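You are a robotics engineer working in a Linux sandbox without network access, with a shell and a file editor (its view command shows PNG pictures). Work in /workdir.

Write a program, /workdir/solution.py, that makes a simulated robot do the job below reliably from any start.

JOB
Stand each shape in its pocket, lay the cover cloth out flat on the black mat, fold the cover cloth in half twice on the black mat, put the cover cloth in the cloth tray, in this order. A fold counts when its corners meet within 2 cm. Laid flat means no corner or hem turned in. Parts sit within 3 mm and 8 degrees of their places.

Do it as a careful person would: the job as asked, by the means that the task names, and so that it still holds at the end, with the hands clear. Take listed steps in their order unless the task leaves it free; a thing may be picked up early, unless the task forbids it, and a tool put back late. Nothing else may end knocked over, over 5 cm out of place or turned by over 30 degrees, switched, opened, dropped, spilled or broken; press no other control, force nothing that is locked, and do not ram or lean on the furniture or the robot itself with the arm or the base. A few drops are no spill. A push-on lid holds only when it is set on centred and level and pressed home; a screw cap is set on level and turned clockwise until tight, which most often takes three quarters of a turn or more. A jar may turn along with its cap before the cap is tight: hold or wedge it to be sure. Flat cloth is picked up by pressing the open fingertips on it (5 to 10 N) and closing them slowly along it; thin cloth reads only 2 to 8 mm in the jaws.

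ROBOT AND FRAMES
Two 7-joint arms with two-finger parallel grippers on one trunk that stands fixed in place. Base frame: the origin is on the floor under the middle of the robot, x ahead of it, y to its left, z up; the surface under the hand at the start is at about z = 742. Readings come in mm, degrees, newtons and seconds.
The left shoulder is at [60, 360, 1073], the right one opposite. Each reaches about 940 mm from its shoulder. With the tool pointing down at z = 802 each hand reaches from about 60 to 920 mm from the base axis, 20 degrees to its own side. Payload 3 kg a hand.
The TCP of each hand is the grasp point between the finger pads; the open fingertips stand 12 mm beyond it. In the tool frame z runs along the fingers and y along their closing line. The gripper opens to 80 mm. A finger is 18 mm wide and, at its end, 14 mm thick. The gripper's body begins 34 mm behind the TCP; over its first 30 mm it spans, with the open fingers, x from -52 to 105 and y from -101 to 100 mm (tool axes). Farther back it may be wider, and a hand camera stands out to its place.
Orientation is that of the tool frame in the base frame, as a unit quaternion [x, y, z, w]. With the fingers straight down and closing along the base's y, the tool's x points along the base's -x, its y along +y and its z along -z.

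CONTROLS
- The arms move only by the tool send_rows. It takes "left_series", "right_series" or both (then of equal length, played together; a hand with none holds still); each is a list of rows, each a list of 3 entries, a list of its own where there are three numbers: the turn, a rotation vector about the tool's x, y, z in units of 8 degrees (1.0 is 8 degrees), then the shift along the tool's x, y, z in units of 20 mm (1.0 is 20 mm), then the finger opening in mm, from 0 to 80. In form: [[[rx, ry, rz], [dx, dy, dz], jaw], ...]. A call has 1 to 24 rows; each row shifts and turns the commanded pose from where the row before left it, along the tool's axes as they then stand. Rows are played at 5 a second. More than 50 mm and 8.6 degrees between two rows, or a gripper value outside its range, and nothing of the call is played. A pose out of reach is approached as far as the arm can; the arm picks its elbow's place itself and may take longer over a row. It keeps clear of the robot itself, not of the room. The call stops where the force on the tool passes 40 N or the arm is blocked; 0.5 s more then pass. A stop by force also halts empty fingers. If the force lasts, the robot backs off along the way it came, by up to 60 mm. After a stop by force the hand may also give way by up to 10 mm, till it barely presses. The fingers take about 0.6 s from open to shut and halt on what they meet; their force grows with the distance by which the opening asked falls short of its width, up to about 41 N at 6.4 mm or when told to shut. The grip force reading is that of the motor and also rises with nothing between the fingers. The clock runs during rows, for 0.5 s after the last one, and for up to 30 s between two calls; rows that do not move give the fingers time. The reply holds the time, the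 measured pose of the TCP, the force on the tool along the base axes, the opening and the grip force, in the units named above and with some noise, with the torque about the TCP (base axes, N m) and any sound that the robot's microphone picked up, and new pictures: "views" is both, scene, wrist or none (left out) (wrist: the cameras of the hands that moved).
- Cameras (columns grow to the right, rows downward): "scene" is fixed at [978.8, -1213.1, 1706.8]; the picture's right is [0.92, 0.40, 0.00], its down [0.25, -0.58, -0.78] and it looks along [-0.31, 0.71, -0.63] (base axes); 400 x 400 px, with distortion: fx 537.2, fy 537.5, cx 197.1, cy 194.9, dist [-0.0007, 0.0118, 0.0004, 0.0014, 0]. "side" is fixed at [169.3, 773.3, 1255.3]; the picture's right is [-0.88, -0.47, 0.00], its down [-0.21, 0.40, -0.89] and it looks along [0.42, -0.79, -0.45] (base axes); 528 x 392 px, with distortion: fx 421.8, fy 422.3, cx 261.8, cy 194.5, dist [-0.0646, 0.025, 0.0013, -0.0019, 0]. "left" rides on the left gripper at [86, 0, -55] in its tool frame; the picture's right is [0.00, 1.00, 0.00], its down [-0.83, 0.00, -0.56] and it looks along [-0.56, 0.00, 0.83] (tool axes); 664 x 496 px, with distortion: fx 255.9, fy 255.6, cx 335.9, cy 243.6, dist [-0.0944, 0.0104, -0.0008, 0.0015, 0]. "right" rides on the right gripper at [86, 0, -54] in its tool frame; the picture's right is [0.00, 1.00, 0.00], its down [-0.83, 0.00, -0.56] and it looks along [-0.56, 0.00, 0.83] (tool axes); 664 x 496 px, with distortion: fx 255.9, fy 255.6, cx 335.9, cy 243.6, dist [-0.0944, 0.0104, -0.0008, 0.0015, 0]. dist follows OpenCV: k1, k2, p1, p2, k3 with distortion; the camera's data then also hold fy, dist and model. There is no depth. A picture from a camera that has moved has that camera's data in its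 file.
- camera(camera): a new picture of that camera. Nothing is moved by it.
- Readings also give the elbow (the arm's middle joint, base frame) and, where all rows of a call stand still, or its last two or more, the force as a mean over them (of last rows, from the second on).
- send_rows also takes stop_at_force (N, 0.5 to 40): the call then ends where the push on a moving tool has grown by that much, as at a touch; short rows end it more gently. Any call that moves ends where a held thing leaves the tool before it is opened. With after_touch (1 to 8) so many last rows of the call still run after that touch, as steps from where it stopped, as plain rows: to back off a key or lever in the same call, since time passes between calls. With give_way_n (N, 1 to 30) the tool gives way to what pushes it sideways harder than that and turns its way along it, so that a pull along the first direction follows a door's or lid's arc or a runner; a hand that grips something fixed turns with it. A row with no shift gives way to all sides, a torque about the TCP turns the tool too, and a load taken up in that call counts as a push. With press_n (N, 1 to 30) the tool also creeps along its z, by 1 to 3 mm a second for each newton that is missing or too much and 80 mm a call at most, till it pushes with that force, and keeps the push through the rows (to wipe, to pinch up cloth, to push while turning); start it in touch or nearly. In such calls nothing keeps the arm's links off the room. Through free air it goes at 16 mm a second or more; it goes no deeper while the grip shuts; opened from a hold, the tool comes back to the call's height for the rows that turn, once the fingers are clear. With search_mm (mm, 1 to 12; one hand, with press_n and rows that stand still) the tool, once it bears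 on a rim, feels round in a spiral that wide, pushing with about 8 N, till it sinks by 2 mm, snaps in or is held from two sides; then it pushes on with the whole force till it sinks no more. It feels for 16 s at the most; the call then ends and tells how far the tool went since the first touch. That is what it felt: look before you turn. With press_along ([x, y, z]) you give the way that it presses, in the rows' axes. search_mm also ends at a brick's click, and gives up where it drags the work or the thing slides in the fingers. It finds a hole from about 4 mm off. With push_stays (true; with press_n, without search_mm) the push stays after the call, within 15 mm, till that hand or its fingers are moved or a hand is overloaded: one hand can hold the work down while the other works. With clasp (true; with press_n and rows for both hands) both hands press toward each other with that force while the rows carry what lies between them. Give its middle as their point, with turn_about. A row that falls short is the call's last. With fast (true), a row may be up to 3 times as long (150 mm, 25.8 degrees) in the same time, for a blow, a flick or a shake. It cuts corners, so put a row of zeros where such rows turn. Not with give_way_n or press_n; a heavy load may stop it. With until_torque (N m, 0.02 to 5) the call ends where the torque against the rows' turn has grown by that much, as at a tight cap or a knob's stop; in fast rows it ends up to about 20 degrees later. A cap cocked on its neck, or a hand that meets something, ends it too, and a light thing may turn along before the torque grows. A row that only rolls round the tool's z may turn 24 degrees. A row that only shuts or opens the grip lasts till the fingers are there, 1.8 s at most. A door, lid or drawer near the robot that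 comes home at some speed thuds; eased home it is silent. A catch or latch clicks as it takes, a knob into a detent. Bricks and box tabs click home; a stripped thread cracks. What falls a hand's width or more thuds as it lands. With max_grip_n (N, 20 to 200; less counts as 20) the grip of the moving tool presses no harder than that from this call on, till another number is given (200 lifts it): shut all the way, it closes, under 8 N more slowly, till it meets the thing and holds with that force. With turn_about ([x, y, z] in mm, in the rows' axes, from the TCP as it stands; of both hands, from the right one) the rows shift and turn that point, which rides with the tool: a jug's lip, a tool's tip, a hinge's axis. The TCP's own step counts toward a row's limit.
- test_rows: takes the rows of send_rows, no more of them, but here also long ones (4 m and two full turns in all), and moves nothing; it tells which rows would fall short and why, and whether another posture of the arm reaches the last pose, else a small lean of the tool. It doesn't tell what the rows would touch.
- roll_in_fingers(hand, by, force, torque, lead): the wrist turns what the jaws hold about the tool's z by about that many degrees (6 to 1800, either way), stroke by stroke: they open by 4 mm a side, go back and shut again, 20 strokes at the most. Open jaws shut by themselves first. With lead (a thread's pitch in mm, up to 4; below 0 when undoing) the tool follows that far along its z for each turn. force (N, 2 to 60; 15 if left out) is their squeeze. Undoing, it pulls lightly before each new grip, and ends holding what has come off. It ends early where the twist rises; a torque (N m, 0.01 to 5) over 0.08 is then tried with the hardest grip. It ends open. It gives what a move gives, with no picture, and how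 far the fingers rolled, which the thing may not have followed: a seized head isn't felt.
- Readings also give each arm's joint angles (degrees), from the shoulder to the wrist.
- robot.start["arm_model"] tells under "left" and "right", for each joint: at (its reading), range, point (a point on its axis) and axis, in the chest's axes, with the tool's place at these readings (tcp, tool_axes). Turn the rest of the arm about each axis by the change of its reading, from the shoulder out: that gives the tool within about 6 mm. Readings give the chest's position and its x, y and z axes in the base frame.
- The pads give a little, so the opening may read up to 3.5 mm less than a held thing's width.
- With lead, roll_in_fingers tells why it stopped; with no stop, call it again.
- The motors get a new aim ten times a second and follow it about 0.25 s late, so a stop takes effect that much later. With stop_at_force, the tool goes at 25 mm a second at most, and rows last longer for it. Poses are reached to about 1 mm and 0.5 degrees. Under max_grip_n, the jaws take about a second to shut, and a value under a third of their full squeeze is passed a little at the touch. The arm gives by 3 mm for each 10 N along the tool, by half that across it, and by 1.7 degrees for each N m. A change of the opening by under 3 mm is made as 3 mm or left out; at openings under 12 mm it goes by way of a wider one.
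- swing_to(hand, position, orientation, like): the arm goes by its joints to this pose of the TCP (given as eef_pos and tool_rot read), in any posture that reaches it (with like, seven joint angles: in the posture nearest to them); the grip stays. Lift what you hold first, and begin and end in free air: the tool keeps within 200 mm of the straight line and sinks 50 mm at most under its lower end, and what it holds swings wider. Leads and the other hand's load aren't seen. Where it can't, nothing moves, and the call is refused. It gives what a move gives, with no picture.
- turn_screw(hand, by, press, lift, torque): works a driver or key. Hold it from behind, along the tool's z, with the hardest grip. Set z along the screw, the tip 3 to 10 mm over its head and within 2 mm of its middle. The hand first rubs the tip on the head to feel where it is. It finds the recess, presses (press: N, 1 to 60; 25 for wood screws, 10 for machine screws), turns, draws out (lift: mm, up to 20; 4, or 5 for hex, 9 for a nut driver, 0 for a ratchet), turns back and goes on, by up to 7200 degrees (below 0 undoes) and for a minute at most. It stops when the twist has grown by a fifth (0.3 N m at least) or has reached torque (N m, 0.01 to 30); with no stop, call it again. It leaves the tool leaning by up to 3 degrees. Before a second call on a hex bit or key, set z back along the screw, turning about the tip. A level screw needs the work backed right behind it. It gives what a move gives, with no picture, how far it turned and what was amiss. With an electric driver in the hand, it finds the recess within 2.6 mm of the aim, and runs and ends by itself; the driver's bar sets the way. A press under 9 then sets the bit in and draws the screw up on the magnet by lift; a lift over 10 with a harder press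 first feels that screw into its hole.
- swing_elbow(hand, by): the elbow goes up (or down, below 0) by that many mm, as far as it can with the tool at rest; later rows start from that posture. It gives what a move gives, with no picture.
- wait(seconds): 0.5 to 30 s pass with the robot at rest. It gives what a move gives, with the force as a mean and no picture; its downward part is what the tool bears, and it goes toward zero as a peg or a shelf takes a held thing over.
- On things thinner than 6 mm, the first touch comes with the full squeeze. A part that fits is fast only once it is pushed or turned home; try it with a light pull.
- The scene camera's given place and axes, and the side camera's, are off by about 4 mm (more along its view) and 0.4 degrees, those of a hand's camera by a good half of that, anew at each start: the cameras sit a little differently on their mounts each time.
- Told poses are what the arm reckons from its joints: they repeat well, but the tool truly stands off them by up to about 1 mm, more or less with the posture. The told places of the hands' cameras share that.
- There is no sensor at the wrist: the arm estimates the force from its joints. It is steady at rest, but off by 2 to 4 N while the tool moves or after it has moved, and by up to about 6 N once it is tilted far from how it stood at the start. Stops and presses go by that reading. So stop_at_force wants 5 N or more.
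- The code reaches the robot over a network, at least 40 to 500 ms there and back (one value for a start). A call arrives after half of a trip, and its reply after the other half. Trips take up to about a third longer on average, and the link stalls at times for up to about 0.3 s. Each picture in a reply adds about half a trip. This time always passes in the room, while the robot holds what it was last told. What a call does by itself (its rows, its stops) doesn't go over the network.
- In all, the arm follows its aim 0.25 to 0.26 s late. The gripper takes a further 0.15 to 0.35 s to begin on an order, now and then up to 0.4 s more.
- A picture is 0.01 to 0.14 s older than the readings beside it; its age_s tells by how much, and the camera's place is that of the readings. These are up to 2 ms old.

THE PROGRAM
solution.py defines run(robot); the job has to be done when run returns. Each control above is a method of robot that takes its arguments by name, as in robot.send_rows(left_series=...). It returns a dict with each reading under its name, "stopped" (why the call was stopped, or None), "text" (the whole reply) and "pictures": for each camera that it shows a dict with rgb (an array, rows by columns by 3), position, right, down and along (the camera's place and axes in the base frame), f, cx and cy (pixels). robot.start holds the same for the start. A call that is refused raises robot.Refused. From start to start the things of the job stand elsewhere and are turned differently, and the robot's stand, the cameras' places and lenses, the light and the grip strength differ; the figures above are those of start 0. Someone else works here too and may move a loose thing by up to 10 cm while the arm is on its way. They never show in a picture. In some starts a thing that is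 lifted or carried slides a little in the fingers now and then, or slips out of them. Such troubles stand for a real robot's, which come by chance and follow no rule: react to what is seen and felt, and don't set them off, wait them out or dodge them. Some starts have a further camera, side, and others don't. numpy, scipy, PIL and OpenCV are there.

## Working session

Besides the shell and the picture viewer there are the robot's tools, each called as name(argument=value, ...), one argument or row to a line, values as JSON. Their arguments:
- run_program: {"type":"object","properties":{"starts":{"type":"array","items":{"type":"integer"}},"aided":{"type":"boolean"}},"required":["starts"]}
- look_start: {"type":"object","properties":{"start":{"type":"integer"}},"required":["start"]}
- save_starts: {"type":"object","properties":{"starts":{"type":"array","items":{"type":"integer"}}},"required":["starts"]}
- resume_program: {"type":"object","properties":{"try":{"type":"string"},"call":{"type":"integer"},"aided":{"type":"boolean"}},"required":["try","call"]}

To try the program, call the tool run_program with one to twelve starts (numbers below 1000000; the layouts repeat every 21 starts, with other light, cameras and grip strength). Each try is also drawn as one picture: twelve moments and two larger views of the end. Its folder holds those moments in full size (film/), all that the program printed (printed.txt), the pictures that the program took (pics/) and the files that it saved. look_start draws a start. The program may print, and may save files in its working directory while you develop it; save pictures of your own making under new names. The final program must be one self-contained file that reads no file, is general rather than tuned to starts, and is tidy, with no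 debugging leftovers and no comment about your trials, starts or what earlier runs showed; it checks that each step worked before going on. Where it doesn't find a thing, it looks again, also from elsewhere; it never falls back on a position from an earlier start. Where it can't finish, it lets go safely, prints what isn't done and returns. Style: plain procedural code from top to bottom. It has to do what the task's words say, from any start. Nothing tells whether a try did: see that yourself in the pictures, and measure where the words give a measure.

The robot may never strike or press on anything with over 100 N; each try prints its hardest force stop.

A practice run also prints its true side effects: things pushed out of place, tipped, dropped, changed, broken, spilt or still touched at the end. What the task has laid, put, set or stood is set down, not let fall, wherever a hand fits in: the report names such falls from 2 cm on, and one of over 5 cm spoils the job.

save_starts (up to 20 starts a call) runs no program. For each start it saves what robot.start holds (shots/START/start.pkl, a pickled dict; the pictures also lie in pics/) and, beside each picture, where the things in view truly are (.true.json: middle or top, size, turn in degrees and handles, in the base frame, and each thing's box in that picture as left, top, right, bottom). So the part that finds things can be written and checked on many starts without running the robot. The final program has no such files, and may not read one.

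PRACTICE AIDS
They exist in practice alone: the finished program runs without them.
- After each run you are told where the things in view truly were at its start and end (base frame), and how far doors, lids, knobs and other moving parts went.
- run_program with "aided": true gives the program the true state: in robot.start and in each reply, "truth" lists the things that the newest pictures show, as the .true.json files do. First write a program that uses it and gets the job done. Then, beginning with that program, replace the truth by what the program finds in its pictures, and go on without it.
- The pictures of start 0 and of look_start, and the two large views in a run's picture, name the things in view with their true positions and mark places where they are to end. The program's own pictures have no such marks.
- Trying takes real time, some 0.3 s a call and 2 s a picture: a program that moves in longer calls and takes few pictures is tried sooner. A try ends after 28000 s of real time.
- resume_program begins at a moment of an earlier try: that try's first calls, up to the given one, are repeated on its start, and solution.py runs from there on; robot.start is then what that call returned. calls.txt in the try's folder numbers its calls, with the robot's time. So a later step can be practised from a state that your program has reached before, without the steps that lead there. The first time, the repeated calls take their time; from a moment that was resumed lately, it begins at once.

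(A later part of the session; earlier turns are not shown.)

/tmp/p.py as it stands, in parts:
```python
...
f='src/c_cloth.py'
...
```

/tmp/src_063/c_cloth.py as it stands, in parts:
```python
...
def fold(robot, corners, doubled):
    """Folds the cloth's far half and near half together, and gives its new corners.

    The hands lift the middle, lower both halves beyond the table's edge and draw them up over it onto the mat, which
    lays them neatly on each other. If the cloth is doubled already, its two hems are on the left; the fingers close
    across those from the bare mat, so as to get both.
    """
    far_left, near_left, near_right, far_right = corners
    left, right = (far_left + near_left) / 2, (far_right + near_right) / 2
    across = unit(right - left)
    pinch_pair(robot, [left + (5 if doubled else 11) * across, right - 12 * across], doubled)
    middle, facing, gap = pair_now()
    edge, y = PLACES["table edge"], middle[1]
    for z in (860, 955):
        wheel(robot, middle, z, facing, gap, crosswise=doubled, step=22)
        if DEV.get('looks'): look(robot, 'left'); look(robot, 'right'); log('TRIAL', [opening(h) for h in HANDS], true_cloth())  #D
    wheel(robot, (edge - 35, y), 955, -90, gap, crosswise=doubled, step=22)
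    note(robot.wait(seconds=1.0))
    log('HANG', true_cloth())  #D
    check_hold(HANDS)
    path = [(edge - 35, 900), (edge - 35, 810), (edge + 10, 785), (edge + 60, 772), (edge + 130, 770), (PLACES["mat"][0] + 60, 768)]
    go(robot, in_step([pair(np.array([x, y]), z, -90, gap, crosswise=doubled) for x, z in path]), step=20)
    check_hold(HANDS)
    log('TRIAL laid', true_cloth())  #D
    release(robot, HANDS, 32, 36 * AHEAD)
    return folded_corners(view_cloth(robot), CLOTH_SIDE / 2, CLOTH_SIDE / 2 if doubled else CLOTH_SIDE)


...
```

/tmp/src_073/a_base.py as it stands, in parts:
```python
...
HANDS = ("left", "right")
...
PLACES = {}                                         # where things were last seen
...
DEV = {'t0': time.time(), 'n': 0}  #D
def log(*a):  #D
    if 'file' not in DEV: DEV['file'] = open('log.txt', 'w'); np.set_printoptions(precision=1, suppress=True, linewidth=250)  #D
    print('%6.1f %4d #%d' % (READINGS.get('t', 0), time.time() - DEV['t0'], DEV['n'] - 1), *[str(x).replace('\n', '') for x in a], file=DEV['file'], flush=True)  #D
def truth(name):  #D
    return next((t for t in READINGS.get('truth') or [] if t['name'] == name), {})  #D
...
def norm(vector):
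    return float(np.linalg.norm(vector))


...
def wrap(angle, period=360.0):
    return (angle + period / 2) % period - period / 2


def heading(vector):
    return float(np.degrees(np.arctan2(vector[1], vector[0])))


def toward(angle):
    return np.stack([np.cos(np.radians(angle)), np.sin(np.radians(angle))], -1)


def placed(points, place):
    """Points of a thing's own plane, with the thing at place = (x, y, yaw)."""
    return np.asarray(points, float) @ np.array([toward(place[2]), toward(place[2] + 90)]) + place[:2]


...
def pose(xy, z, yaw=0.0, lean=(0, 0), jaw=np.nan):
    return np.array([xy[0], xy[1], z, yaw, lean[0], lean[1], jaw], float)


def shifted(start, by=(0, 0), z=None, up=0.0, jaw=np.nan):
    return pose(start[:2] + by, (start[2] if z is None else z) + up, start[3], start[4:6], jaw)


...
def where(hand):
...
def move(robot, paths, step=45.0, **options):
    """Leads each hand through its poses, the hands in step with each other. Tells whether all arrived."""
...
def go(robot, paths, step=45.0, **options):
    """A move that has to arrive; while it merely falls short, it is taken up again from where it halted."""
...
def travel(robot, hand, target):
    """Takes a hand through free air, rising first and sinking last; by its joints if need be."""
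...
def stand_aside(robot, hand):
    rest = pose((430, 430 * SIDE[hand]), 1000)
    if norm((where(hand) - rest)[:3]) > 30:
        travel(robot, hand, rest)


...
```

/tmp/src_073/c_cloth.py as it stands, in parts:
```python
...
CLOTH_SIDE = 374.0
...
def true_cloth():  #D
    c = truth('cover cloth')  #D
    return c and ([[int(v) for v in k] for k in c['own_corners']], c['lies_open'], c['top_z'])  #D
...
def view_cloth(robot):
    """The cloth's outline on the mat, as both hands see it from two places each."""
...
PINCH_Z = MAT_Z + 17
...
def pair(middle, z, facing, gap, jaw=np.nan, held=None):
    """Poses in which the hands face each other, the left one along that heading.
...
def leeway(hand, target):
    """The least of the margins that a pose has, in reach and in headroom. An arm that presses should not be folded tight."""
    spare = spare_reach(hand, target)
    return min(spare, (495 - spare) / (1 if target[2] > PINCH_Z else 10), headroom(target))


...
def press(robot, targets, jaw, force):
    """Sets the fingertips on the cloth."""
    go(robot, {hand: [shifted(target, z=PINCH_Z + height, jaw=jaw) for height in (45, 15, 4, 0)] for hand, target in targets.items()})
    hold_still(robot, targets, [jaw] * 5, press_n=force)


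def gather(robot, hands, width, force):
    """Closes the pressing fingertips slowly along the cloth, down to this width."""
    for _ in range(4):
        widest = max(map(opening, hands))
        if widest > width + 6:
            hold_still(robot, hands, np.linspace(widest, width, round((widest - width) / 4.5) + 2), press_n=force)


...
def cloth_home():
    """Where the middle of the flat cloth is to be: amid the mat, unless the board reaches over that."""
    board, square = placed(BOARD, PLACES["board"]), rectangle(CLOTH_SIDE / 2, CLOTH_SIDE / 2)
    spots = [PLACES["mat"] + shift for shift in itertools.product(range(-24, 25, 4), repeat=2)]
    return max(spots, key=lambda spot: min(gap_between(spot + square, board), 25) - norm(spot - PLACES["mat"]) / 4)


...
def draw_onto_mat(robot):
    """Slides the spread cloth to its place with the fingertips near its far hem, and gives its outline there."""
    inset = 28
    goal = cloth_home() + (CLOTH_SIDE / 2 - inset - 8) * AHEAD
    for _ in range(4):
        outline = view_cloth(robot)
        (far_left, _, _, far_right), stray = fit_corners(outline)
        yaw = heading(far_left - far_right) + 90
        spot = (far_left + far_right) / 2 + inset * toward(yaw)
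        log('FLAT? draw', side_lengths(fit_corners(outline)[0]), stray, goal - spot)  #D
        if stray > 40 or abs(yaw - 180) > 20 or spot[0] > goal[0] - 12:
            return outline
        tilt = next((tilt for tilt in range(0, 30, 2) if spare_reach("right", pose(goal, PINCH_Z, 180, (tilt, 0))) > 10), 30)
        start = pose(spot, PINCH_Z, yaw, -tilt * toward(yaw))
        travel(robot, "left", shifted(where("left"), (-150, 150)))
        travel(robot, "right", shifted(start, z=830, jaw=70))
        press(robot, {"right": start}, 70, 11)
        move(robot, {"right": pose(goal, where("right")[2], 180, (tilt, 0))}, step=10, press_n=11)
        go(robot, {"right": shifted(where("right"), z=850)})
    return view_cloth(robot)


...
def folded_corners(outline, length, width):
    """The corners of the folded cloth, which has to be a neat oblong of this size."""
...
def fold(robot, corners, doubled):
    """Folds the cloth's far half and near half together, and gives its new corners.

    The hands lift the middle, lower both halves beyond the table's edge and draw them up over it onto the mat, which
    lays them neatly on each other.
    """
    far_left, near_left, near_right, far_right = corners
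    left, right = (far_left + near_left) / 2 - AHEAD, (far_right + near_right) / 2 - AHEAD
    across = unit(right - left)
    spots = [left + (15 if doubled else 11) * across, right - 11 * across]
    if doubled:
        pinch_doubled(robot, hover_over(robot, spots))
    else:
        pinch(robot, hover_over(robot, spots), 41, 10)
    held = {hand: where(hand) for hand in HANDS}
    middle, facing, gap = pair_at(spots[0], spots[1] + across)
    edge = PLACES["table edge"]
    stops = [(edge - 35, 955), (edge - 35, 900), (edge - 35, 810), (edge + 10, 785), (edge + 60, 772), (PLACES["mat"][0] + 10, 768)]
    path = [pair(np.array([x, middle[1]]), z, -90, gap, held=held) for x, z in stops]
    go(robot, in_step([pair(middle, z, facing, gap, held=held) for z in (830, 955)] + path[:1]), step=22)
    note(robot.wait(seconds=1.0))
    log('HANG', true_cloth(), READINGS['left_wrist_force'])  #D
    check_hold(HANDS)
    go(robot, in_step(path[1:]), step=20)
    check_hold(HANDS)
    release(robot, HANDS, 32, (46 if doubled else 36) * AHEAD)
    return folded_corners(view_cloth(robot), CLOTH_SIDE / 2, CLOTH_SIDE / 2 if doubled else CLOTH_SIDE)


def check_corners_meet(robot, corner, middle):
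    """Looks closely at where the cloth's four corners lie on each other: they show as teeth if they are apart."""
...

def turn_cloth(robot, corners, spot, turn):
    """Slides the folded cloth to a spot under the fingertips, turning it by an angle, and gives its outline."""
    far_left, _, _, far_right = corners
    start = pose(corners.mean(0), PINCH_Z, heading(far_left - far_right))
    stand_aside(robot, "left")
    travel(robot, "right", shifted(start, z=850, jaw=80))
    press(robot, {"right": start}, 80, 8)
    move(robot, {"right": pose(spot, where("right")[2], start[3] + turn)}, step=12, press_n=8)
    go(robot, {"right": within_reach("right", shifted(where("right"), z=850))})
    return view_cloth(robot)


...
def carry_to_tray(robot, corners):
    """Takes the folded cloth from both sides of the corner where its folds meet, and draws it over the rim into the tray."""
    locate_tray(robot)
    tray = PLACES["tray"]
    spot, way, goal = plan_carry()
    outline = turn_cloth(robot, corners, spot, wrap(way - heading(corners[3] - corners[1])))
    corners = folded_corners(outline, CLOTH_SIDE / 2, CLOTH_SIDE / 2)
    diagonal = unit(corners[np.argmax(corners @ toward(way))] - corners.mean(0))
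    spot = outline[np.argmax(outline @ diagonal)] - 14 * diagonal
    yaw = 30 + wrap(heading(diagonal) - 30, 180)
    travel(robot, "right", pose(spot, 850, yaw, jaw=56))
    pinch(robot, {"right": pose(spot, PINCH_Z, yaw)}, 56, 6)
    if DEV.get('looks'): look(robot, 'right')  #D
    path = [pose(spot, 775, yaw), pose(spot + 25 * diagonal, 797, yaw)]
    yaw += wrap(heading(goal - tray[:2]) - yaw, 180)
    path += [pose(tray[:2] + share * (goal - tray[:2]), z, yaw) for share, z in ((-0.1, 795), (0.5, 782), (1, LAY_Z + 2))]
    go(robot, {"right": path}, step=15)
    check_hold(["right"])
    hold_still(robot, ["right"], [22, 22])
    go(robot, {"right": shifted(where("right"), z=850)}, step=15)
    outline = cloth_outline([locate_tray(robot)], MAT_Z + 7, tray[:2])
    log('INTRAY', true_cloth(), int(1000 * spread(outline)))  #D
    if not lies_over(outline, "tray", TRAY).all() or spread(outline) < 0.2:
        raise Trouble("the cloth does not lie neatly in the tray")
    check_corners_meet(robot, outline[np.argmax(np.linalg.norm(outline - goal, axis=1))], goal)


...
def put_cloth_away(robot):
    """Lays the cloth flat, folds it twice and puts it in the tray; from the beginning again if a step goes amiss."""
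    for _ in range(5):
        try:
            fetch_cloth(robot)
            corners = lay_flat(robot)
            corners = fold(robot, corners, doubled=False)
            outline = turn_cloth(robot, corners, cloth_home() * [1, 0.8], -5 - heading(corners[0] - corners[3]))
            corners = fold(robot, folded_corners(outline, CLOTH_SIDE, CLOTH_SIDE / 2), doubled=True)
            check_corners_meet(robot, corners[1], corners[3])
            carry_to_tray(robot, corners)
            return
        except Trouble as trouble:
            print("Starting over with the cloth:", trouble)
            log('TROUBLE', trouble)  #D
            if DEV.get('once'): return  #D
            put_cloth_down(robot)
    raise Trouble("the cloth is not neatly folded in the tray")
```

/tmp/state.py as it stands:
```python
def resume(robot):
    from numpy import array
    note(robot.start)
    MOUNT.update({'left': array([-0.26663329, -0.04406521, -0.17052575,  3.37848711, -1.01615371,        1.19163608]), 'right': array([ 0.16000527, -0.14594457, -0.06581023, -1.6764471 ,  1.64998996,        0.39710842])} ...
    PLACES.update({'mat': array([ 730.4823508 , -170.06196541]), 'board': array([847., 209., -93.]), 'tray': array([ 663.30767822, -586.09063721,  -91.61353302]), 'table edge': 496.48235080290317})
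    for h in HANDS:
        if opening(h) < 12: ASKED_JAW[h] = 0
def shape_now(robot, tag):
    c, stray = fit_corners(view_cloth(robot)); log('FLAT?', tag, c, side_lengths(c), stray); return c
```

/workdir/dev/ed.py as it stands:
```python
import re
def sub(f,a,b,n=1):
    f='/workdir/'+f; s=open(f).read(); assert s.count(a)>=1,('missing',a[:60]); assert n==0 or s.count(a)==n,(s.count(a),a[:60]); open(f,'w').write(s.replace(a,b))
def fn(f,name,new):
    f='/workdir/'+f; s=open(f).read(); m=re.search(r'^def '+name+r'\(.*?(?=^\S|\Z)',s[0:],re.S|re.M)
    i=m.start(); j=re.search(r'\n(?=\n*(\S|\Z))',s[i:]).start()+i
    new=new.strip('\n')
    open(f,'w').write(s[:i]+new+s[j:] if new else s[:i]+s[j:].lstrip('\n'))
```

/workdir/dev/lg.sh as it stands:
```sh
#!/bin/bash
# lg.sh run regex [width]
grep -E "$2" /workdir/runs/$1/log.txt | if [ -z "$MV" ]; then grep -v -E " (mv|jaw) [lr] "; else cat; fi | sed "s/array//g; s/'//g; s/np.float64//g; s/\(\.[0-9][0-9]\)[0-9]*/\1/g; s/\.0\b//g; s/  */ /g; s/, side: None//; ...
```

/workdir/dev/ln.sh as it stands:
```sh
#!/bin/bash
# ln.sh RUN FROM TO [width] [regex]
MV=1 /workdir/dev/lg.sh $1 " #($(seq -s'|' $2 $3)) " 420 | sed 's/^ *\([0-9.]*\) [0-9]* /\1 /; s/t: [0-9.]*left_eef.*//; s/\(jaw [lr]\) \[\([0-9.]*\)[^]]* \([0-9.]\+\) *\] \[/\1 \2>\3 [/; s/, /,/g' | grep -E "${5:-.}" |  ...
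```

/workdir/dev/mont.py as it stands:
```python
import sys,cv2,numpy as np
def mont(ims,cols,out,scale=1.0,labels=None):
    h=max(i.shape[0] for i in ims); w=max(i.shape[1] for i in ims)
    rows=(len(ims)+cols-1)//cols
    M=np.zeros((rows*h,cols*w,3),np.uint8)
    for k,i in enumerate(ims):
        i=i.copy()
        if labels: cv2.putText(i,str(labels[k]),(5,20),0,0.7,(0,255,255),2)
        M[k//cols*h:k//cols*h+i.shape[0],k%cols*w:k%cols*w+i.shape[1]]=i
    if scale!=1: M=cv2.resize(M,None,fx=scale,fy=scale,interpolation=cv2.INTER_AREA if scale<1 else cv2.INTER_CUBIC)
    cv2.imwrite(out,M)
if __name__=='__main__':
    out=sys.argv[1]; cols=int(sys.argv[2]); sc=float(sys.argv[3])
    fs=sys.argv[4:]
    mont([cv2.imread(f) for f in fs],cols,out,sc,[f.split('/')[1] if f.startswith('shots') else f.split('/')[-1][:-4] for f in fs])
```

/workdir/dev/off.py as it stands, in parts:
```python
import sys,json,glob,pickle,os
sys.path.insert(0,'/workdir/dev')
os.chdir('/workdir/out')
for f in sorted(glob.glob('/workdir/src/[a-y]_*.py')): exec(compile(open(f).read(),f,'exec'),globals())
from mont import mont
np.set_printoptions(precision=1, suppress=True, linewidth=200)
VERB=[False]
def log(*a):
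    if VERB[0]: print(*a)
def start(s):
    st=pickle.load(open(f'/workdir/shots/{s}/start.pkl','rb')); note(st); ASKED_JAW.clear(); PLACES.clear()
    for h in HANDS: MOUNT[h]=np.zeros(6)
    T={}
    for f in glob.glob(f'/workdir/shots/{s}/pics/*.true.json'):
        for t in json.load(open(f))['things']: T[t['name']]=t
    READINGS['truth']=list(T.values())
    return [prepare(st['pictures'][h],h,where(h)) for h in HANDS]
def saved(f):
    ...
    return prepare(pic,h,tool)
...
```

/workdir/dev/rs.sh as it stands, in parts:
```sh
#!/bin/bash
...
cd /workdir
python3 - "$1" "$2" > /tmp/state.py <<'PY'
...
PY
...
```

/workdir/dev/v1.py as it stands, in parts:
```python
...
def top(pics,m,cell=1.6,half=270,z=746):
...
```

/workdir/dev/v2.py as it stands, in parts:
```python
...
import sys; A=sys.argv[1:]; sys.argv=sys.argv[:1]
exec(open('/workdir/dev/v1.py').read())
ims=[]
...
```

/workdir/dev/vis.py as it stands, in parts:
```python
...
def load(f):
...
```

```bash
cd /workdir; for r in 073_start13 073_start7; do echo $r; dev/lg.sh $r "SHAPES DONE|FLAT|HANG|TROUBLE|STRETCHED|CHOSE" 230 | tail -22; done; cat dev/v1.py; cat dev/v4.py
```

```text
073_start13
 273.3 472 #167 STRETCHED 359.60
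 291.3 513 #179 FLAT? [[ 755.1 -26.1] [ 475. -5.3] [ 429.6 -355.7] [ 752. -405.6]] [280.9 353.3 326.2 379.6] 15.48 786
 291.3 513 #179 CHOSE 38.02 [([522.6, -22.3]), ([ 490.4, -344.4])] True
 313.8 567 #189 STRETCHED 324.21
 328.6 607 #201 FLAT? [[ 756.9 -41.9] [ 428.6 -69. ] [ 447.2 -433.9] [ 754. -414.4]] [329.4 365.4 307.4 372.5] 7.29 838
 328.6 607 #201 CHOSE 36.77 [([475.1, -74.8]), ([ 499. , -417.9])] True
 349.7 664 #210 STRETCHED 343.80
 365.2 706 #222 FLAT? draw [284.7 359.4 269.9 370.4] 13.69 [134.2 11.8]
 385.7 748 #234 FLAT? draw [375.4 365. 373.9 363.7] 14.28 [5. 2.7]
 385.7 748 #234 FLAT? [[ 752.5 -40.4] [ 377.1 -47.6] [ 382.8 -412.5] [ 756.6 -404.1]] [375.4 365. 373.9 363.7] 14.28 972
 385.7 748 #234 CHOSE 59.51 [([425.4, -60.5]), ([ 432. , -398.6])] True
 408.1 829 #243 STRETCHED 350.00
 426.3 890 #255 FLAT? [[ 747.9 -31.6] [ 422.8 -32.2] [ 425.5 -397.9] [ 752.5 -399.3]] [325.1 365.7 327. 367.8] 10.20 854
 426.3 890 #255 CHOSE 63.83 [([474.9, -42.4]), ([ 480.4, -385.8])] True
 450.6 986 #265 STRETCHED 351.60
 468.5 1056 #277 FLAT? draw [289.7 364.4 284.1 377.3] 10.16 [124.5 7.5]
 489.5 1103 #289 FLAT? draw [373. 369.9 377.2 372.5] 10.04 [ 3.1 -0.3]
 489.5 1103 #289 FLAT? [[ 754.1 -33.1] [ 381.1 -31.6] [ 381.6 -401.5] [ 758.8 -405.6]] [373. 369.9 377.2 372.5] 10.04 994
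 505.5 1170 #296 HANG ([[309, -31, 768], [314, -33, 771], [307, -408, 769], [300, -403, 773]], 0.08, 957) [0.7, 2.4, 0]
 520.6 1216 #306 FLAT? 374 [[ 609.5 -30.4] [ 420.3 -26.4] [ 416.7 -407. ] [ 602.9 -406.5]] [189.2 380.7 186.3 376.2] 5.04
 541.3 1248 #318 FLAT? 187 [[ 706.5 -56.8] [ 395.5 -89.1] [ 395.5 -277. ] [ 768.7 -238.5]] [312.6 187.9 375.2 192.1] 21.41
 541.3 1248 #318 TROUBLE the fold is not neat
073_start7
 383.1 714 #209 FLAT? [[ 804.3 -58.9] [ 478.4 -61.5] [ 477.4 -403.7] [ 804.6 -382. ]] [325.9 342.2 327.9 323.1] 4.90 775
 383.1 714 #209 CHOSE 53.44 [([525.5, -77.2]), ([ 524.4, -391.8])] True
 402.3 798 #217 STRETCHED 320.80
 420.5 860 #229 FLAT? [[ 801. -49.6] [ 476.1 -47.2] [ 476.7 -370.1] [ 793.7 -387.1]] [325. 322.9 317.4 337.6] 12.72 760
 420.5 860 #229 CHOSE 31.12 [([490. , -94.6]), ([790.6, -95.3])] False
 441.9 937 #237 STRETCHED 301.80
 459.4 1005 #249 FLAT? [[ 797. -59.7] [ 463.7 -63. ] [ 467. -382. ] [ 793.7 -383.6]] [333.3 319.1 326.7 323.9] 18.16 754
 459.4 1005 #249 CHOSE -3.09 [([511.7, -73.5]), ([ 526.6, -365.6])] True
 477.5 1093 #257 STRETCHED 295.90
 495.8 1162 #269 FLAT? [[ 819.5 -67.6] [ 483.8 -84.3] [ 506.4 -413.7] [ 800.9 -392.6]] [336.1 330.1 295.2 325.5] 7.75 735
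 495.8 1162 #269 CHOSE 37.27 [([533.9, -97.9]), ([ 554.2, -398.3])] True
 514.2 1216 #277 STRETCHED 300.90
 532 1253 #289 FLAT? [[ 806.9 -59.4] [ 477.2 -57.5] [ 482.2 -431. ] [ 803. -427.8]] [329.7 373.6 320.8 368.3] 30.79 856
 532 1253 #289 CHOSE 43.33 [([527.1, -69.1]), ([ 533.4, -412.2])] True
 550 1295 #297 STRETCHED 347.90
 568.7 1342 #309 FLAT? draw [294. 374. 290.8 373.9] 6.18 [119.5 1.3]
 592.5 1379 #321 FLAT? draw [379.7 372.2 372.9 372.2] 7.74 [3. 1.]
 592.5 1379 #321 FLAT? [[ 808.3 -35.9] [ 428.6 -38.1] [ 429.8 -410.3] [ 802.7 -408. ]] [379.7 372.2 372.9 372.2] 7.74 999
 615.2 1433 #328 HANG ([[365, -409, 769], [384, -406, 772], [374, -40, 767], [368, -39, 769]], 0.08, 956) [-0.9, 0.2, 1.4]
 631.1 1475 #338 FLAT? 374 [[ 657.4 -37.6] [ 468.8 -31.9] [ 468.4 -411.8] [ 656.3 -412.9]] [188.6 380. 187.8 375.3] 8.03
 654.4 1528 #350 FLAT? 187 [[ 718. -40. ] [ 437.3 -112. ] [ 455.1 -299.3] [ 818.7 -213.5]] [289.7 188.1 373.5 200.7] 26.48
 654.4 1528 #350 TROUBLE the fold is not neat
# v1.py RUNPREFIX [cell]: top views at each VIEW line
exec(open('/workdir/dev/off.py').read())
import re
cell=float(sys.argv[2]) if len(sys.argv)>2 else 1.6
def top(pics,m,cell=1.6,half=270,z=746):
    g=floor_grid(m-half,m+half,cell,z); num=0; den=0
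    for p in pics:
        w=(sample(p,p['free'],g)>0.99)*(1/np.linalg.norm(g-p['position'],axis=2)*300)**40
        c=sample(p,p['colour'],g); cm=colour_mask(p,CLOTH_COLOUR)
        num=num+w[...,None]*c*(170/np.median(p['colour'][...,2][cm]) if cm.any() else 1); den=den+w
    return np.clip(num/(den[...,None]+1e-30),0,255).astype(np.uint8)[:,:,::-1].copy()
if __name__=='__main__' and len(sys.argv)>1:
  rows=[]
  for r in sorted(sum([glob.glob('/workdir/runs/'+a+'*') for a in sys.argv[1].split(',')],[])):
    lines=open(r+'/log.txt').read().split('\n'); ims=[]
    looks=sorted(int(f.split('look')[1][:-4]) for f in glob.glob(r+'/look*.pkl'))
    for i,l in enumerate(lines):
        if ' VIEW ' not in l: continue
        n=int(l.split('#')[1].split()[0])
        pics=[saved(r+'/look%03d.pkl'%k) for k in [k for k in looks if k<=n][-4:]]
        m=PLACES['mat']; im=top(pics,m,cell)
        px=lambda q:tuple(int(v) for v in ((np.array(q[:2])-(m-270))/cell)[::-1])
        try:
            for q in cloth_outline(pics,745,m)[::3]: cv2.circle(im,px(q),0,(0,255,255))
        except Trouble: pass
        for k in truth('cover cloth').get('own_corners',[]): cv2.circle(im,px(k),4,(0,0,255) if k[2]<752 else (0,255,0),1)
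        for l2 in lines[i+1:i+4]:
            if 'CHOSE' in l2:
                for a in re.findall(r'\[\s*(-?[\d.]+)\s*,?\s+(-?[\d.]+)\s*\]',l2): cv2.drawMarker(im,px(np.array(a,float)),(255,255,255),0,8)
        im=im[::-1,::-1].copy(); cv2.putText(im,r.split('/')[-1]+' #%d'%n,(5,14),0,0.45,(0,0,255),1); ims.append(im)
    rows.append(ims)
  W=min(max(map(len,rows)),int(sys.argv[3]) if len(sys.argv)>3 else 6); allim=[]
  for ims in rows: allim+=ims+[ims[0]*0]*(-len(ims)%W) if ims else []
  mont(allim,W,'m1.png')
# v4.py "RUN:cond;..." [cols] [top,bottom,left,right] [scale]: crops round the fingertips
import sys; A=sys.argv[1:]; sys.argv=sys.argv[:1]
exec(open('/workdir/dev/off.py').read())
box=[int(v) for v in (A[2] if len(A)>2 else '200,440,212,452').split(',')]; sc=float(A[3]) if len(A)>3 else 1.25
ims=[]
for spec in A[0].split(';'):
  r,ns=spec.split(':')
  for n in sorted(int(f.split('look')[1][:-4]) for f in glob.glob('/workdir/runs/'+r+'/look*.pkl')):
    p=saved('/workdir/runs/'+r+'/look%03d.pkl'%n); z=p['tool'][2]
    if not eval(ns): continue
    im=cv2.resize(bgr(p,1.7)[box[0]:box[1],box[2]:box[3]],None,fx=sc,fy=sc,interpolation=cv2.INTER_CUBIC if sc>1 else cv2.INTER_AREA); cv2.putText(im,r[:3]+' #%d %s'%(n,p['hand'][0]),(5,14),0,0.45,(0,0,255),1); ims.append(im)
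mont(ims,int(A[1]) if len(A)>1 else 4,'m1.png')
```

```bash
cd /workdir; cat > dev/v5.py <<'EOF'
# v5.py RUNPREFIXES lastN [cell] [cols]: last N top views of each run
import sys; A=sys.argv[1:]; sys.argv=sys.argv[:1]
exec(open('/workdir/dev/v1.py').read())
cell=float(A[2]) if len(A)>2 else 1.8; N=int(A[1]); allim=[]
for r in sum([sorted(glob.glob('/workdir/runs/'+a+'*')) for a in A[0].split(',')],[]):
    lines=open(r+'/log.txt').read().split('\n'); ims=[]
    looks=sorted(int(f.split('look')[1][:-4]) for f in glob.glob(r+'/look*.pkl'))
    for l in [l for l in lines if ' VIEW ' in l][-N:]:
        n=int(l.split('#')[1].split()[0])
        pics=[saved(r+'/look%03d.pkl'%k) for k in [k for k in looks if k<=n][-4:]]
        m=PLACES['mat']; im=top(pics,m,cell)
        px=lambda q:tuple(int(v) for v in ((np.array(q[:2])-(m-270))/cell)[::-1])
        for k in truth('cover cloth').get('own_corners',[]): cv2.circle(im,px(k),3,(0,0,255) if k[2]<752 else (0,255,0),1)
        im=im[::-1,::-1].copy(); cv2.putText(im,r.split('/')[-1]+' #%d'%n,(5,14),0,0.45,(0,0,255),1); ims.append(im)
    allim+=ims+[im*0]*(N-len(ims))
mont(allim,int(A[3]) if len(A)>3 else 4,'m1.png')
EOF
python3 dev/v5.py 073 2 1.6 4; dev/ln.sh 073_start13 306 314 200; dev/ln.sh 073_start7 338 346 200; dev/ln.sh 062_start6 0 8 200
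```

```text
520.6 #306 VIEW ([[422,-28,744],[423,-31,743],[420,-407,744],[421,-402,746]],0.51,750)
520.6 #306 FLAT? 374 [[ 609.5 -30.4] [ 420.3 -26.4] [ 416.7 -407. ] [ 602.9 -406.5]] [189.2 380.7 186.3 376.2] 5.04
525.1 #307 mv l [430,430,1000,0,0,0,80] err [-0.6 0.2 0.4 -0.1 0.2 -0. ] F [2.1,2.7,-1.7] w 79.6 0.1 q [-25,-26,14,155,8,50,-17] 
527.4 #308 mv r [512,-218,850,89,0,0,80] err [-0.7 -0.3 -0.7 0.1 0.2 -0.3] F [1,-1.4,1.4] w 79.9 0 q [-14,13,29,142,-15,27,-60] 
529 #309 mv r [512,-218,759,89,0,0,80] err [-0.1 0.1 0. 0.3 -0.2 0.1] F [2.4,-0.1,0.9] w 79.9 0 q [-5,28,17,138,-29,17,-51] 
530.6 #310 jaw r 80>80 [513,-217.8,755.9] F [0,-0.9,8.4] w 79.9 0.1 
533.9 #311 mv r [581,-176,756,-5,0,0,80] err [ 0.7 -0.4 0. -0.3 0.1 -0. ] F [-1,-2.3,9.2] w 79.9 0.1 q [19,34,1,124,-1,22,26] 
535.1 #312 mv r [581,-176,850,-5,0,0,80] err [-1.2 0.1 -2.6 0.1 0. 0. ] F [1.8,0.6,0.8] w 79.9 0.1 q [18,21,1,127,-1,32,25] 
538.1 #313 mv l [471,-70,1010,-55,0,0,80] err [ 1.7 -0.2 -0.1 0.3 0. 0.5] F [2.1,2.1,-0.9] w 79.6 0 q [5,16,44,112,-14,57,1] 
538.1 #313 mv r [471,-370,1010,55,0,0,80] err [-0.1 0.6 1. 0.2 -0.2 0.3] F [2,-1.1,1.6] w 79.9 0 q [6,-19,-7,149,-3,51,-55] 

631.1 #338 VIEW ([[472,-409,745],[472,-408,743],[479,-32,743],[473,-37,744]],0.51,757)
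631.1 #338 FLAT? 374 [[ 657.4 -37.6] [ 468.8 -31.9] [ 468.4 -411.8] [ 656.3 -412.9]] [188.6 380. 187.8 375.3] 8.03
636.1 #339 mv l [430,430,1000,0,0,0,80] err [-4.1 -1.1 -1.4 0.5 0.3 -0.1] F [-0.9,-0.1,2] w 79.9 0.2 q [-4,-26,-7,156,-4,49,-7] 
638.5 #340 mv r [563,-224,850,90,0,0,80] err [-0.4 0.7 0.1 -0.2 -0. -0.2] F [0.3,-0.5,0.6] w 79.9 0 q [12,17,4,133,-2,30,-73] 
640.3 #341 mv r [563,-224,759,90,0,0,80] err [ 0.4 -0.5 0.1 -0.2 -0.1 -0.2] F [0.2,-0.6,0.8] w 79.9 0 q [12,31,2,131,-4,19,-71] 
642 #342 jaw r 80>80 [563.8,-223.8,756] F [-1.2,-1.6,7.1] w 79.9 0.1 
645.4 #343 mv r [630,-176,756,-5,0,0,80] err [ 0.1 -0.1 0.2 0.3 0.1 0.1] F [-1.5,-1.9,8.9] w 79.9 0.4 q [33,40,-14,114,19,28,10] 
646.8 #344 mv r [630,-176,850,-5,0,0,80] err [-1.1 -0.2 -3.9 0.1 -0. 0. ] F [0.7,-1,1.9] w 79.9 0.1 q [36,29,-18,117,14,37,13] 
650.6 #345 mv l [520,-71,1010,-55,0,0,80] err [-0.7 0.2 -0.1 0.1 -0.1 0.1] F [-0.3,-1.3,0.5] w 79.9 0.1 q [26,18,19,105,-7,58,-7] 
650.6 #345 mv r [520,-371,1010,55,0,0,80] err [ 0.8 1.1 0.6 -0.1 -0.3 0.4] F [-1.6,-0.5,1.3] w 79.9 0 q [23,-11,-24,140,-6,51,-52] 

291.9 #1 mv l [430,430,1000,0,0,0,80] err [-1.1 -0.6 1.3 0.2 0. 0. ] F [-0.5,-0.8,-0.1] w 79.8 0 q [-18,-25,8,155,4,50,-14] 
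294.3 #2 mv r [633,-169,850,90,0,0,80] err [ 0.4 0.2 -0.4 0.2 0.5 -0.2] F [-1.6,1.2,0.2] w 79.8 0 q [22,28,-3,116,2,36,-73] 
296 #3 mv r [633,-169,759,90,0,0,80] err [-0.9 -0.2 -0.3 0.2 -0.2 -0. ] F [-1.6,-0.4,0.7] w 79.8 0 q [22,39,-3,113,4,28,-75] 
297.6 #4 jaw r 80>80 [632.9,-169.3,756.3] F [-1.6,0.7,8.4] w 79.8 0 
300.8 #5 mv r [745,-170,756,0,0,0,80] err [ 0.2 0.4 -0.2 0.1 -0.2 -0. ] F [-4.1,0.5,10.1] w 79.8 0.1 q [30,56,-18,83,22,45,4] 
302 #6 mv r [746,-170,850,0,0,0,80] err [-0.5 -1.4 -5.4 0. -0.1 -0. ] F [-0.5,1.5,-0.4] w 79.8 0 q [32,46,-21,86,19,51,5] 
305.1 #7 mv l [620,-20,1010,-55,0,0,80] err [-1. -0. -1.9 -0. -0. 0.4] F [0.1,0.1,-1.1] w 79.8 0.1 q [11,28,28,92,-15,64,-12] 
305.1 #7 mv r [620,-320,1010,55,0,0,80] err [-1.1 1.2 0.6 0. 0.2 -0.2] F [-0.8,2.6,1] w 79.8 0.1 q [24,6,-20,120,3,54,-53] 
```

View /workdir/out/m1.png

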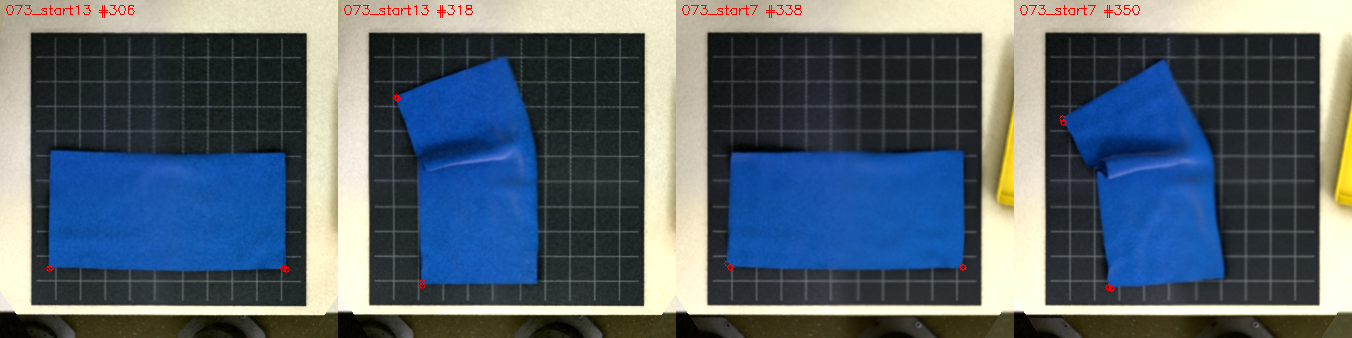

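```bash
cd /workdir; cat > dev/beam.py <<'EOF'
import numpy as np
L,W=374,187
s=np.arange(-L/2+1,L/2,2.); t=np.arange(-W/2+1,W/2,2.); S,T=np.meshgrid(s,t,indexing='ij')
def stress(vs,vt,om,h0,h1):
    # body frame: s along axis, t to its left; returns the max compression on the +t and -t edge for tail (s<h0) and head (s>h1)
    us=vs-om*T; ut=vt+om*S; n=np.hypot(us,ut)+1e-9; fs=-us/n*4; ft=-ut/n*4
    out=[]
    for part,sign in ((s[s<h0],-1),(s[s>h1],1)):
        best=[-1e9,-1e9]
        for c in part[::3]:
            m=(S-c)*sign>0
            N=sign*fs[m].sum(); M=sign*((S-c)*ft-T*fs)[m].sum()
            best=[max(best[0],6*M/W**2-N/W),max(best[1],-6*M/W**2-N/W)]
        out.append(np.round(best).astype(int).tolist())
    return out
if __name__=='__main__':
  for name,sh,turn in (('062',(112,0),-90),('073',(68,45),-95),('spin',(0,0),-90)):
    for f in (0,.33,.66,1):
        a=np.radians(90+turn*f); ax=np.array([np.cos(a),np.sin(a)]); lt=np.array([-ax[1],ax[0]])
        print(name,f,stress(ax@sh,lt@sh,np.radians(turn),-50,50))
  for h in (140,100):
   for R in (0,30,60,100,150):
    print('h',h,'R',R,[(c,stress(R,-c,-1,h-5,h+5)[0]) for c in (60,80,100,120)], 'head', stress(R,-100,-1,h-5,h+5)[1])
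EOF
python3 dev/beam.py
```

```text
062 0 [[0, 364], [344, -1]]
062 0.33 [[0, 304], [362, -1]]
062 0.66 [[0, 251], [372, 0]]
062 1 [[0, 249], [375, 0]]
073 0 [[0, 327], [366, -1]]
073 0.33 [[0, 294], [376, -1]]
073 0.66 [[0, 290], [383, -1]]
073 1 [[0, 306], [392, -1]]
spin 0 [[0, 355], [364, -1]]
spin 0.33 [[0, 355], [364, -1]]
spin 0.66 [[0, 355], [364, -1]]
spin 1 [[0, 355], [364, -1]]
h 140 R 0 [(60, [0, 694]), (80, [0, 531]), (100, [0, 393]), (120, [131, 278])] head [40, -2]
h 140 R 30 [(60, [0, 593]), (80, [0, 441]), (100, [0, 314]), (120, [77, 211])] head [43, -1]
h 140 R 60 [(60, [0, 438]), (80, [0, 304]), (100, [0, 196]), (120, [55, 113])] head [46, -1]
h 140 R 100 [(60, [0, 213]), (80, [0, 107]), (100, [0, 31]), (120, [55, 0])] head [49, 0]
h 140 R 150 [(60, [0, 70]), (80, [0, 2]), (100, [0, 0]), (120, [14, 0])] head [51, 1]
h 100 R 0 [(60, [0, 694]), (80, [0, 531]), (100, [0, 393]), (120, [0, 278])] head [131, -1]
h 100 R 30 [(60, [0, 593]), (80, [0, 441]), (100, [0, 314]), (120, [0, 211])] head [139, -1]
h 100 R 60 [(60, [0, 438]), (80, [0, 304]), (100, [0, 196]), (120, [0, 113])] head [144, 0]
h 100 R 100 [(60, [0, 213]), (80, [0, 107]), (100, [0, 31]), (120, [0, 0])] head [148, 0]
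h 100 R 150 [(60, [0, 70]), (80, [0, 2]), (100, [0, 0]), (120, [0, 0])] head [148, 1]
```

```bash
cd /workdir; cat dev/off.py; ls shots/0 shots/0/pics; python3 - <<'EOF'
import sys; sys.argv=sys.argv[:1]
exec(open('/workdir/dev/off.py').read())
import json
for s in range(21):
    T={}
    for f in glob.glob(f'/workdir/shots/{s}/pics/*.true.json'):
        d=json.load(open(f)); d=d if isinstance(d,list) else d.get('things',d)
        for t in d: T[t['name']]=t
    b=T['shape board']; tr=T['cloth tray']; m=T['black mat']
    PLACES.update(board=np.array([*b['centre'][:2],b['yaw']]),tray=np.array([*(tr.get('top') or tr['centre'])[:2],tr['yaw']]),mat=np.array(m['top'][:2],float))
    out=[]
    for dx,dy in ((-33,70),(-33,45),(-33,20),(-33,0),(-33,-20),(0,45),(0,0)):
        p=pair(cloth_home()+[dx,dy],PINCH_Z-3,-90,161)
        out.append([int(leeway(h,p[h])) for h in HANDS]+[int(norm(p['left'][4:6]))])
    print(s,PLACES['mat'].astype(int),(cloth_home()-PLACES['mat']).astype(int),out)
EOF
```

```text
import sys,json,glob,pickle,os
sys.path.insert(0,'/workdir/dev')
os.chdir('/workdir/out')
for f in sorted(glob.glob('/workdir/src/[a-y]_*.py')): exec(compile(open(f).read(),f,'exec'),globals())
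from mont import mont
np.set_printoptions(precision=1, suppress=True, linewidth=200)
VERB=[False]
def log(*a):
    if VERB[0]: print(*a)
def start(s):
    st=pickle.load(open(f'/workdir/shots/{s}/start.pkl','rb')); note(st); ASKED_JAW.clear(); PLACES.clear()
    for h in HANDS: MOUNT[h]=np.zeros(6)
    T={}
    for f in glob.glob(f'/workdir/shots/{s}/pics/*.true.json'):
        for t in json.load(open(f))['things']: T[t['name']]=t
    READINGS['truth']=list(T.values())
    return [prepare(st['pictures'][h],h,where(h)) for h in HANDS]
def saved(f):
    pic,h,tool,tr,m,pl=pickle.load(open(f,'rb')); MOUNT.update(m); PLACES.clear(); PLACES.update(pl); READINGS['truth']=tr
    return prepare(pic,h,tool)
def L(run,n): return saved(glob.glob(f'/workdir/runs/{run}*/look{n:03d}.pkl')[0] if not os.path.isdir(f'/workdir/runs/{run}') else f'/workdir/runs/{run}/look{n:03d}.pkl')
def bgr(p,g=1.0): return np.ascontiguousarray(np.clip(np.asarray(p['rgb'])[:,:,::-1]*g,0,255).astype(np.uint8))
shots/0:
pics
start.pkl

shots/0/pics:
000_left.json
000_left.png
000_left.true.json
000_right.json
000_right.png
000_right.true.json
000_scene.json
000_scene.png
000_scene.true.json
000_side.json
000_side.png
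000_side.true.json
0 [ 630 -170] [  0 -24] [[23, 23, 3], [23, 23, 3], [23, 23, 3], [23, 23, 3], [23, 23, 3], [23, 23, 3], [23, 23, 3]]
1 [ 680 -170] [0 0] [[23, 23, 3], [23, 23, 3], [23, 23, 3], [23, 23, 3], [23, 23, 3], [23, 23, 3], [23, 23, 3]]
2 [ 680 -170] [0 0] [[23, 23, 3], [23, 23, 3], [23, 23, 3], [23, 23, 3], [23, 23, 3], [23, 23, 3], [23, 23, 3]]
3 [580 -70] [0 0] [[23, 23, 3], [23, 23, 3], [23, 23, 3], [23, 23, 3], [23, 22, 3], [23, 23, 3], [23, 23, 3]]
4 [630 -70] [  0 -24] [[23, 23, 3], [23, 23, 3], [23, 23, 3], [23, 23, 3], [23, 23, 3], [23, 23, 3], [23, 23, 3]]
5 [630 -70] [0 0] [[23, 23, 3], [23, 23, 3], [23, 23, 3], [23, 23, 3], [23, 23, 3], [-10, 23, 3], [23, 23, 3]]
6 [ 730 -170] [0 0] [[23, 23, 3], [23, 23, 3], [23, 23, 3], [17, 23, 3], [14, 23, 8], [14, 23, 3], [10, 23, 16]]
7 [ 630 -220] [0 0] [[23, 23, 3], [23, 23, 3], [23, 23, 3], [23, 23, 3], [23, 23, 3], [23, 23, 3], [23, 23, 3]]
8 [ 630 -120] [0 0] [[23, 23, 3], [23, 23, 3], [23, 23, 3], [23, 23, 3], [23, 23, 3], [23, 23, 3], [23, 23, 3]]
9 [680 -70] [0 0] [[23, 23, 3], [23, 23, 3], [23, 23, 3], [23, 23, 3], [23, 23, 3], [23, 23, 3], [23, 23, 3]]
10 [580 -70] [0 0] [[23, 23, 3], [23, 23, 3], [23, 23, 3], [23, 23, 3], [23, 22, 3], [23, 23, 3], [23, 23, 3]]
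11 [580 -20] [0 0] [[23, 23, 3], [23, 23, 3], [23, 23, 3], [23, 23, 3], [23, 23, 3], [23, 23, 3], [23, 23, 3]]
12 [630 -70] [0 0] [[23, 23, 3], [23, 23, 3], [23, 23, 3], [23, 23, 3], [23, 23, 3], [23, 23, 3], [23, 23, 3]]
13 [ 580 -220] [0 0] [[23, 21, 3], [23, 20, 3], [23, 20, 3], [23, 19, 3], [23, 19, 3], [23, 23, 3], [23, 23, 3]]
14 [ 630 -120] [  0 -24] [[23, 23, 3], [23, 23, 3], [23, 23, 3], [23, 23, 3], [23, 23, 3], [23, 23, 3], [23, 23, 3]]
15 [ 680 -170] [0 0] [[23, 23, 3], [23, 23, 3], [23, 23, 3], [23, 23, 3], [23, 23, 3], [23, 23, 3], [23, 23, 3]]
16 [480 -70] [0 0] [[-10, 18, 3], [19, 16, 3], [21, 15, 3], [22, 14, 3], [23, 13, 3], [22, 19, 3], [23, 17, 3]]
17 [630 -70] [0 0] [[23, 23, 3], [23, 23, 3], [23, 23, 3], [23, 23, 3], [23, 23, 3], [23, 23, 3], [23, 23, 3]]
18 [ 580 -120] [0 0] [[23, 23, 3], [23, 23, 3], [23, 22, 3], [23, 21, 3], [23, 21, 3], [23, 23, 3], [23, 23, 3]]
19 [680 -70] [0 0] [[23, 23, 3], [23, 23, 3], [23, 23, 3], [23, 23, 3], [23, 23, 3], [23, 23, 3], [23, 23, 3]]
20 [630 -70] [-4 -8] [[23, 23, 3], [23, 23, 3], [23, 23, 3], [23, 23, 3], [23, 23, 3], [23, 23, 3], [23, 23, 3]]
```

```bash
cd /workdir; cat > /tmp/e.py <<'EOF'
import sys; sys.path.insert(0,'/workdir/dev')
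from ed import *
f='src/c_cloth.py'
sub(f,'''def gather(robot, hands, width, force):''','''def slide(robot, path, jaw, force):
    """Slides the cloth along under the right hand's open fingertips."""
    travel(robot, "right", shifted(path[0], z=830, jaw=jaw))
    press(robot, {"right": path[0]}, jaw, force)
    move(robot, {"right": [shifted(target, z=where("right")[2]) for target in path[1:]]}, step=11, press_n=force)
    go(robot, {"right": shifted(where("right"), z=850)})


def gather(robot, hands, width, force):''')
sub(f,'''        start = pose(spot, PINCH_Z, yaw, -tilt * toward(yaw))
        travel(robot, "left", shifted(where("left"), (-150, 150)))
        travel(robot, "right", shifted(start, z=830, jaw=70))
        press(robot, {"right": start}, 70, 11)
        move(robot, {"right": pose(goal, where("right")[2], 180, (tilt, 0))}, step=10, press_n=11)
        go(robot, {"right": shifted(where("right"), z=850)})
''','''        travel(robot, "left", shifted(where("left"), (-150, 150)))
        slide(robot, [pose(spot, PINCH_Z, yaw, -tilt * toward(yaw)), pose(goal, PINCH_Z, 180, (tilt, 0))], 70, 11)
''')
fn(f,'turn_cloth','''
def turn_strip(robot, corners):
    """Gives the once-folded cloth a quarter turn, and gives its new corners.

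    It is towed round by one half and then by the other, since a half that is pushed would ruck.
    """
    middle, yaw = corners.mean(0), heading(corners[0] - corners[3])
    stand_aside(robot, "left")
    for end, last_yaw in ((1, 37), (-1, -2)):
        arm = end * np.array([125, 30])
        pivot = placed(-arm, (*middle, yaw))
        slide(robot, [pose(placed(arm + [50 * end, 0], (*pivot, angle)), PINCH_Z, angle + 90)
                      for angle in np.linspace(yaw, last_yaw, 4)], 80, 8)
        middle, yaw = placed(arm, (*pivot, last_yaw)), last_yaw
        log('TOWED', middle, true_cloth())  #D
    return folded_corners(view_cloth(robot), CLOTH_SIDE, CLOTH_SIDE / 2)
''')
sub(f,'''    outline = turn_cloth(robot, corners, spot, wrap(way - heading(corners[3] - corners[1])))
''','''    yaw = heading(corners[0] - corners[3])
    slide(robot, [pose(corners.mean(0), PINCH_Z, yaw), pose(spot, PINCH_Z, yaw + wrap(way - heading(corners[3] - corners[1])))], 80, 8)
    outline = view_cloth(robot)
''')
sub(f,'''            outline = turn_cloth(robot, corners, cloth_home() * [1, 0.8], -5 - heading(corners[0] - corners[3]))
            corners = fold(robot, folded_corners(outline, CLOTH_SIDE, CLOTH_SIDE / 2), doubled=True)
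''','''            corners = turn_strip(robot, corners)
            corners = fold(robot, corners, doubled=True)
''')
sub(f,'''    edge = PLACES["table edge"]
    stops''','''    edge, y = PLACES["table edge"], middle[1] if doubled else min(middle[1], PLACES["mat"][1] - 15)
    stops''')
sub(f,"np.array([x, middle[1]])","np.array([x, y])")
EOF
python3 /tmp/e.py; cat > dev/m_x.py <<'EOF'
def run(robot):
    resume(robot); DEV['looks']=1
    try:
        corners = shape_now(robot, 'a')
        corners = turn_strip(robot, corners)
        corners = fold(robot, corners, doubled=True)
        check_corners_meet(robot, corners[1], corners[3])
        carry_to_tray(robot, corners)
    except Trouble as t:
        log('TROUBLE', t); print(t)
EOF
dev/rs.sh 073_start13 306 dev/m_x.py; sed -n 306,308p runs/073_start13/calls.txt | cut -c1-100
```

```text
1734 solution.py
306 521.0 s camera
307 525.1 s send_rows
308 527.4 s send_rows
```

resume_program(
  try="073_start13",
  call=306,
  aided=true,
)

```text
start 13: the program ran to its end; ended at 696 s after 81 calls; force stops 0; side effects: none; picture: runs/074_start13/film.png
truly, at the start (base frame, mm): shape board middle [776.0, 190.0, 750.0], turned 66.0 degrees; square prism middle [570.0, 229.0, 762.0], turned -63.0 degrees; thick cylinder middle [408.0, 118.0, 758.0], turned -74.0 degrees; hexagonal prism middle [516.0, 55.0, 761.0], turned 102.0 degrees; triangular prism middle [458.0, 321.0, 760.0], turned -152.0 degrees; thin cylinder middle [586.0, 56.0, 765.0], turned -137.0 degrees; flat slab middle [431.0, 52.0, 758.0], turned 177.0 degrees; diamond prism middle [419.0, 237.0, 760.0], turned -156.0 degrees; oval prism middle [597.0, 153.0, 759.0], turned -113.0 degrees; cover cloth middle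 [619.0, -231.0, 762.0], its own corners [[520.0, -147.0, 746.0], [559.0, -299.0, 743.0], [606.0, -269.0, 775.0], [685.0, -139.0, 745.0]], 28% lying open; black mat top [580.0, -220.0, 742.0], turned -90.0 degrees; cloth tray top [580.0, -637.0, 744.0], turned -91.0 degrees
truly, at the end (base frame, mm): shape board middle [763.0, 205.0, 750.0], turned 68.0 degrees; square prism middle [700.0, 130.0, 768.0], turned -21.0 degrees; thick cylinder middle [722.0, 189.0, 764.0], turned -60.0 degrees; hexagonal prism middle [746.0, 245.0, 767.0], turned 128.0 degrees; triangular prism middle [768.0, 298.0, 766.0], turned -173.0 degrees; thin cylinder middle [757.0, 107.0, 771.0], turned -132.0 degrees; flat slab middle [781.0, 165.0, 764.0], turned -112.0 degrees; diamond prism middle [803.0, 221.0, 766.0], turned -112.0 degrees; oval prism middle [828.0, 280.0, 765.0], turned -112.0 degrees; cover cloth middle [587.0, -631.0, 748.0], its own corners [[514.0, -524.0, 745.0], [507.0, -532.0, 746.0], [510.0, -532.0, 748.0], [520.0, -537.0, 752.0]], 24% lying open; black mat top [580.0, -220.0, 742.0], turned -90.0 degrees; cloth tray top [580.0, -637.0, 744.0], turned -91.0 degrees; cloth tray middle [580.0, -637.0, 757.0], turned -91.0 degrees; worn brown gear middle [485.0, 670.0, 751.0], turned -90.0 degrees; scrap tray middle [655.0, 700.0, 749.0], turned -90.0 degrees
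```

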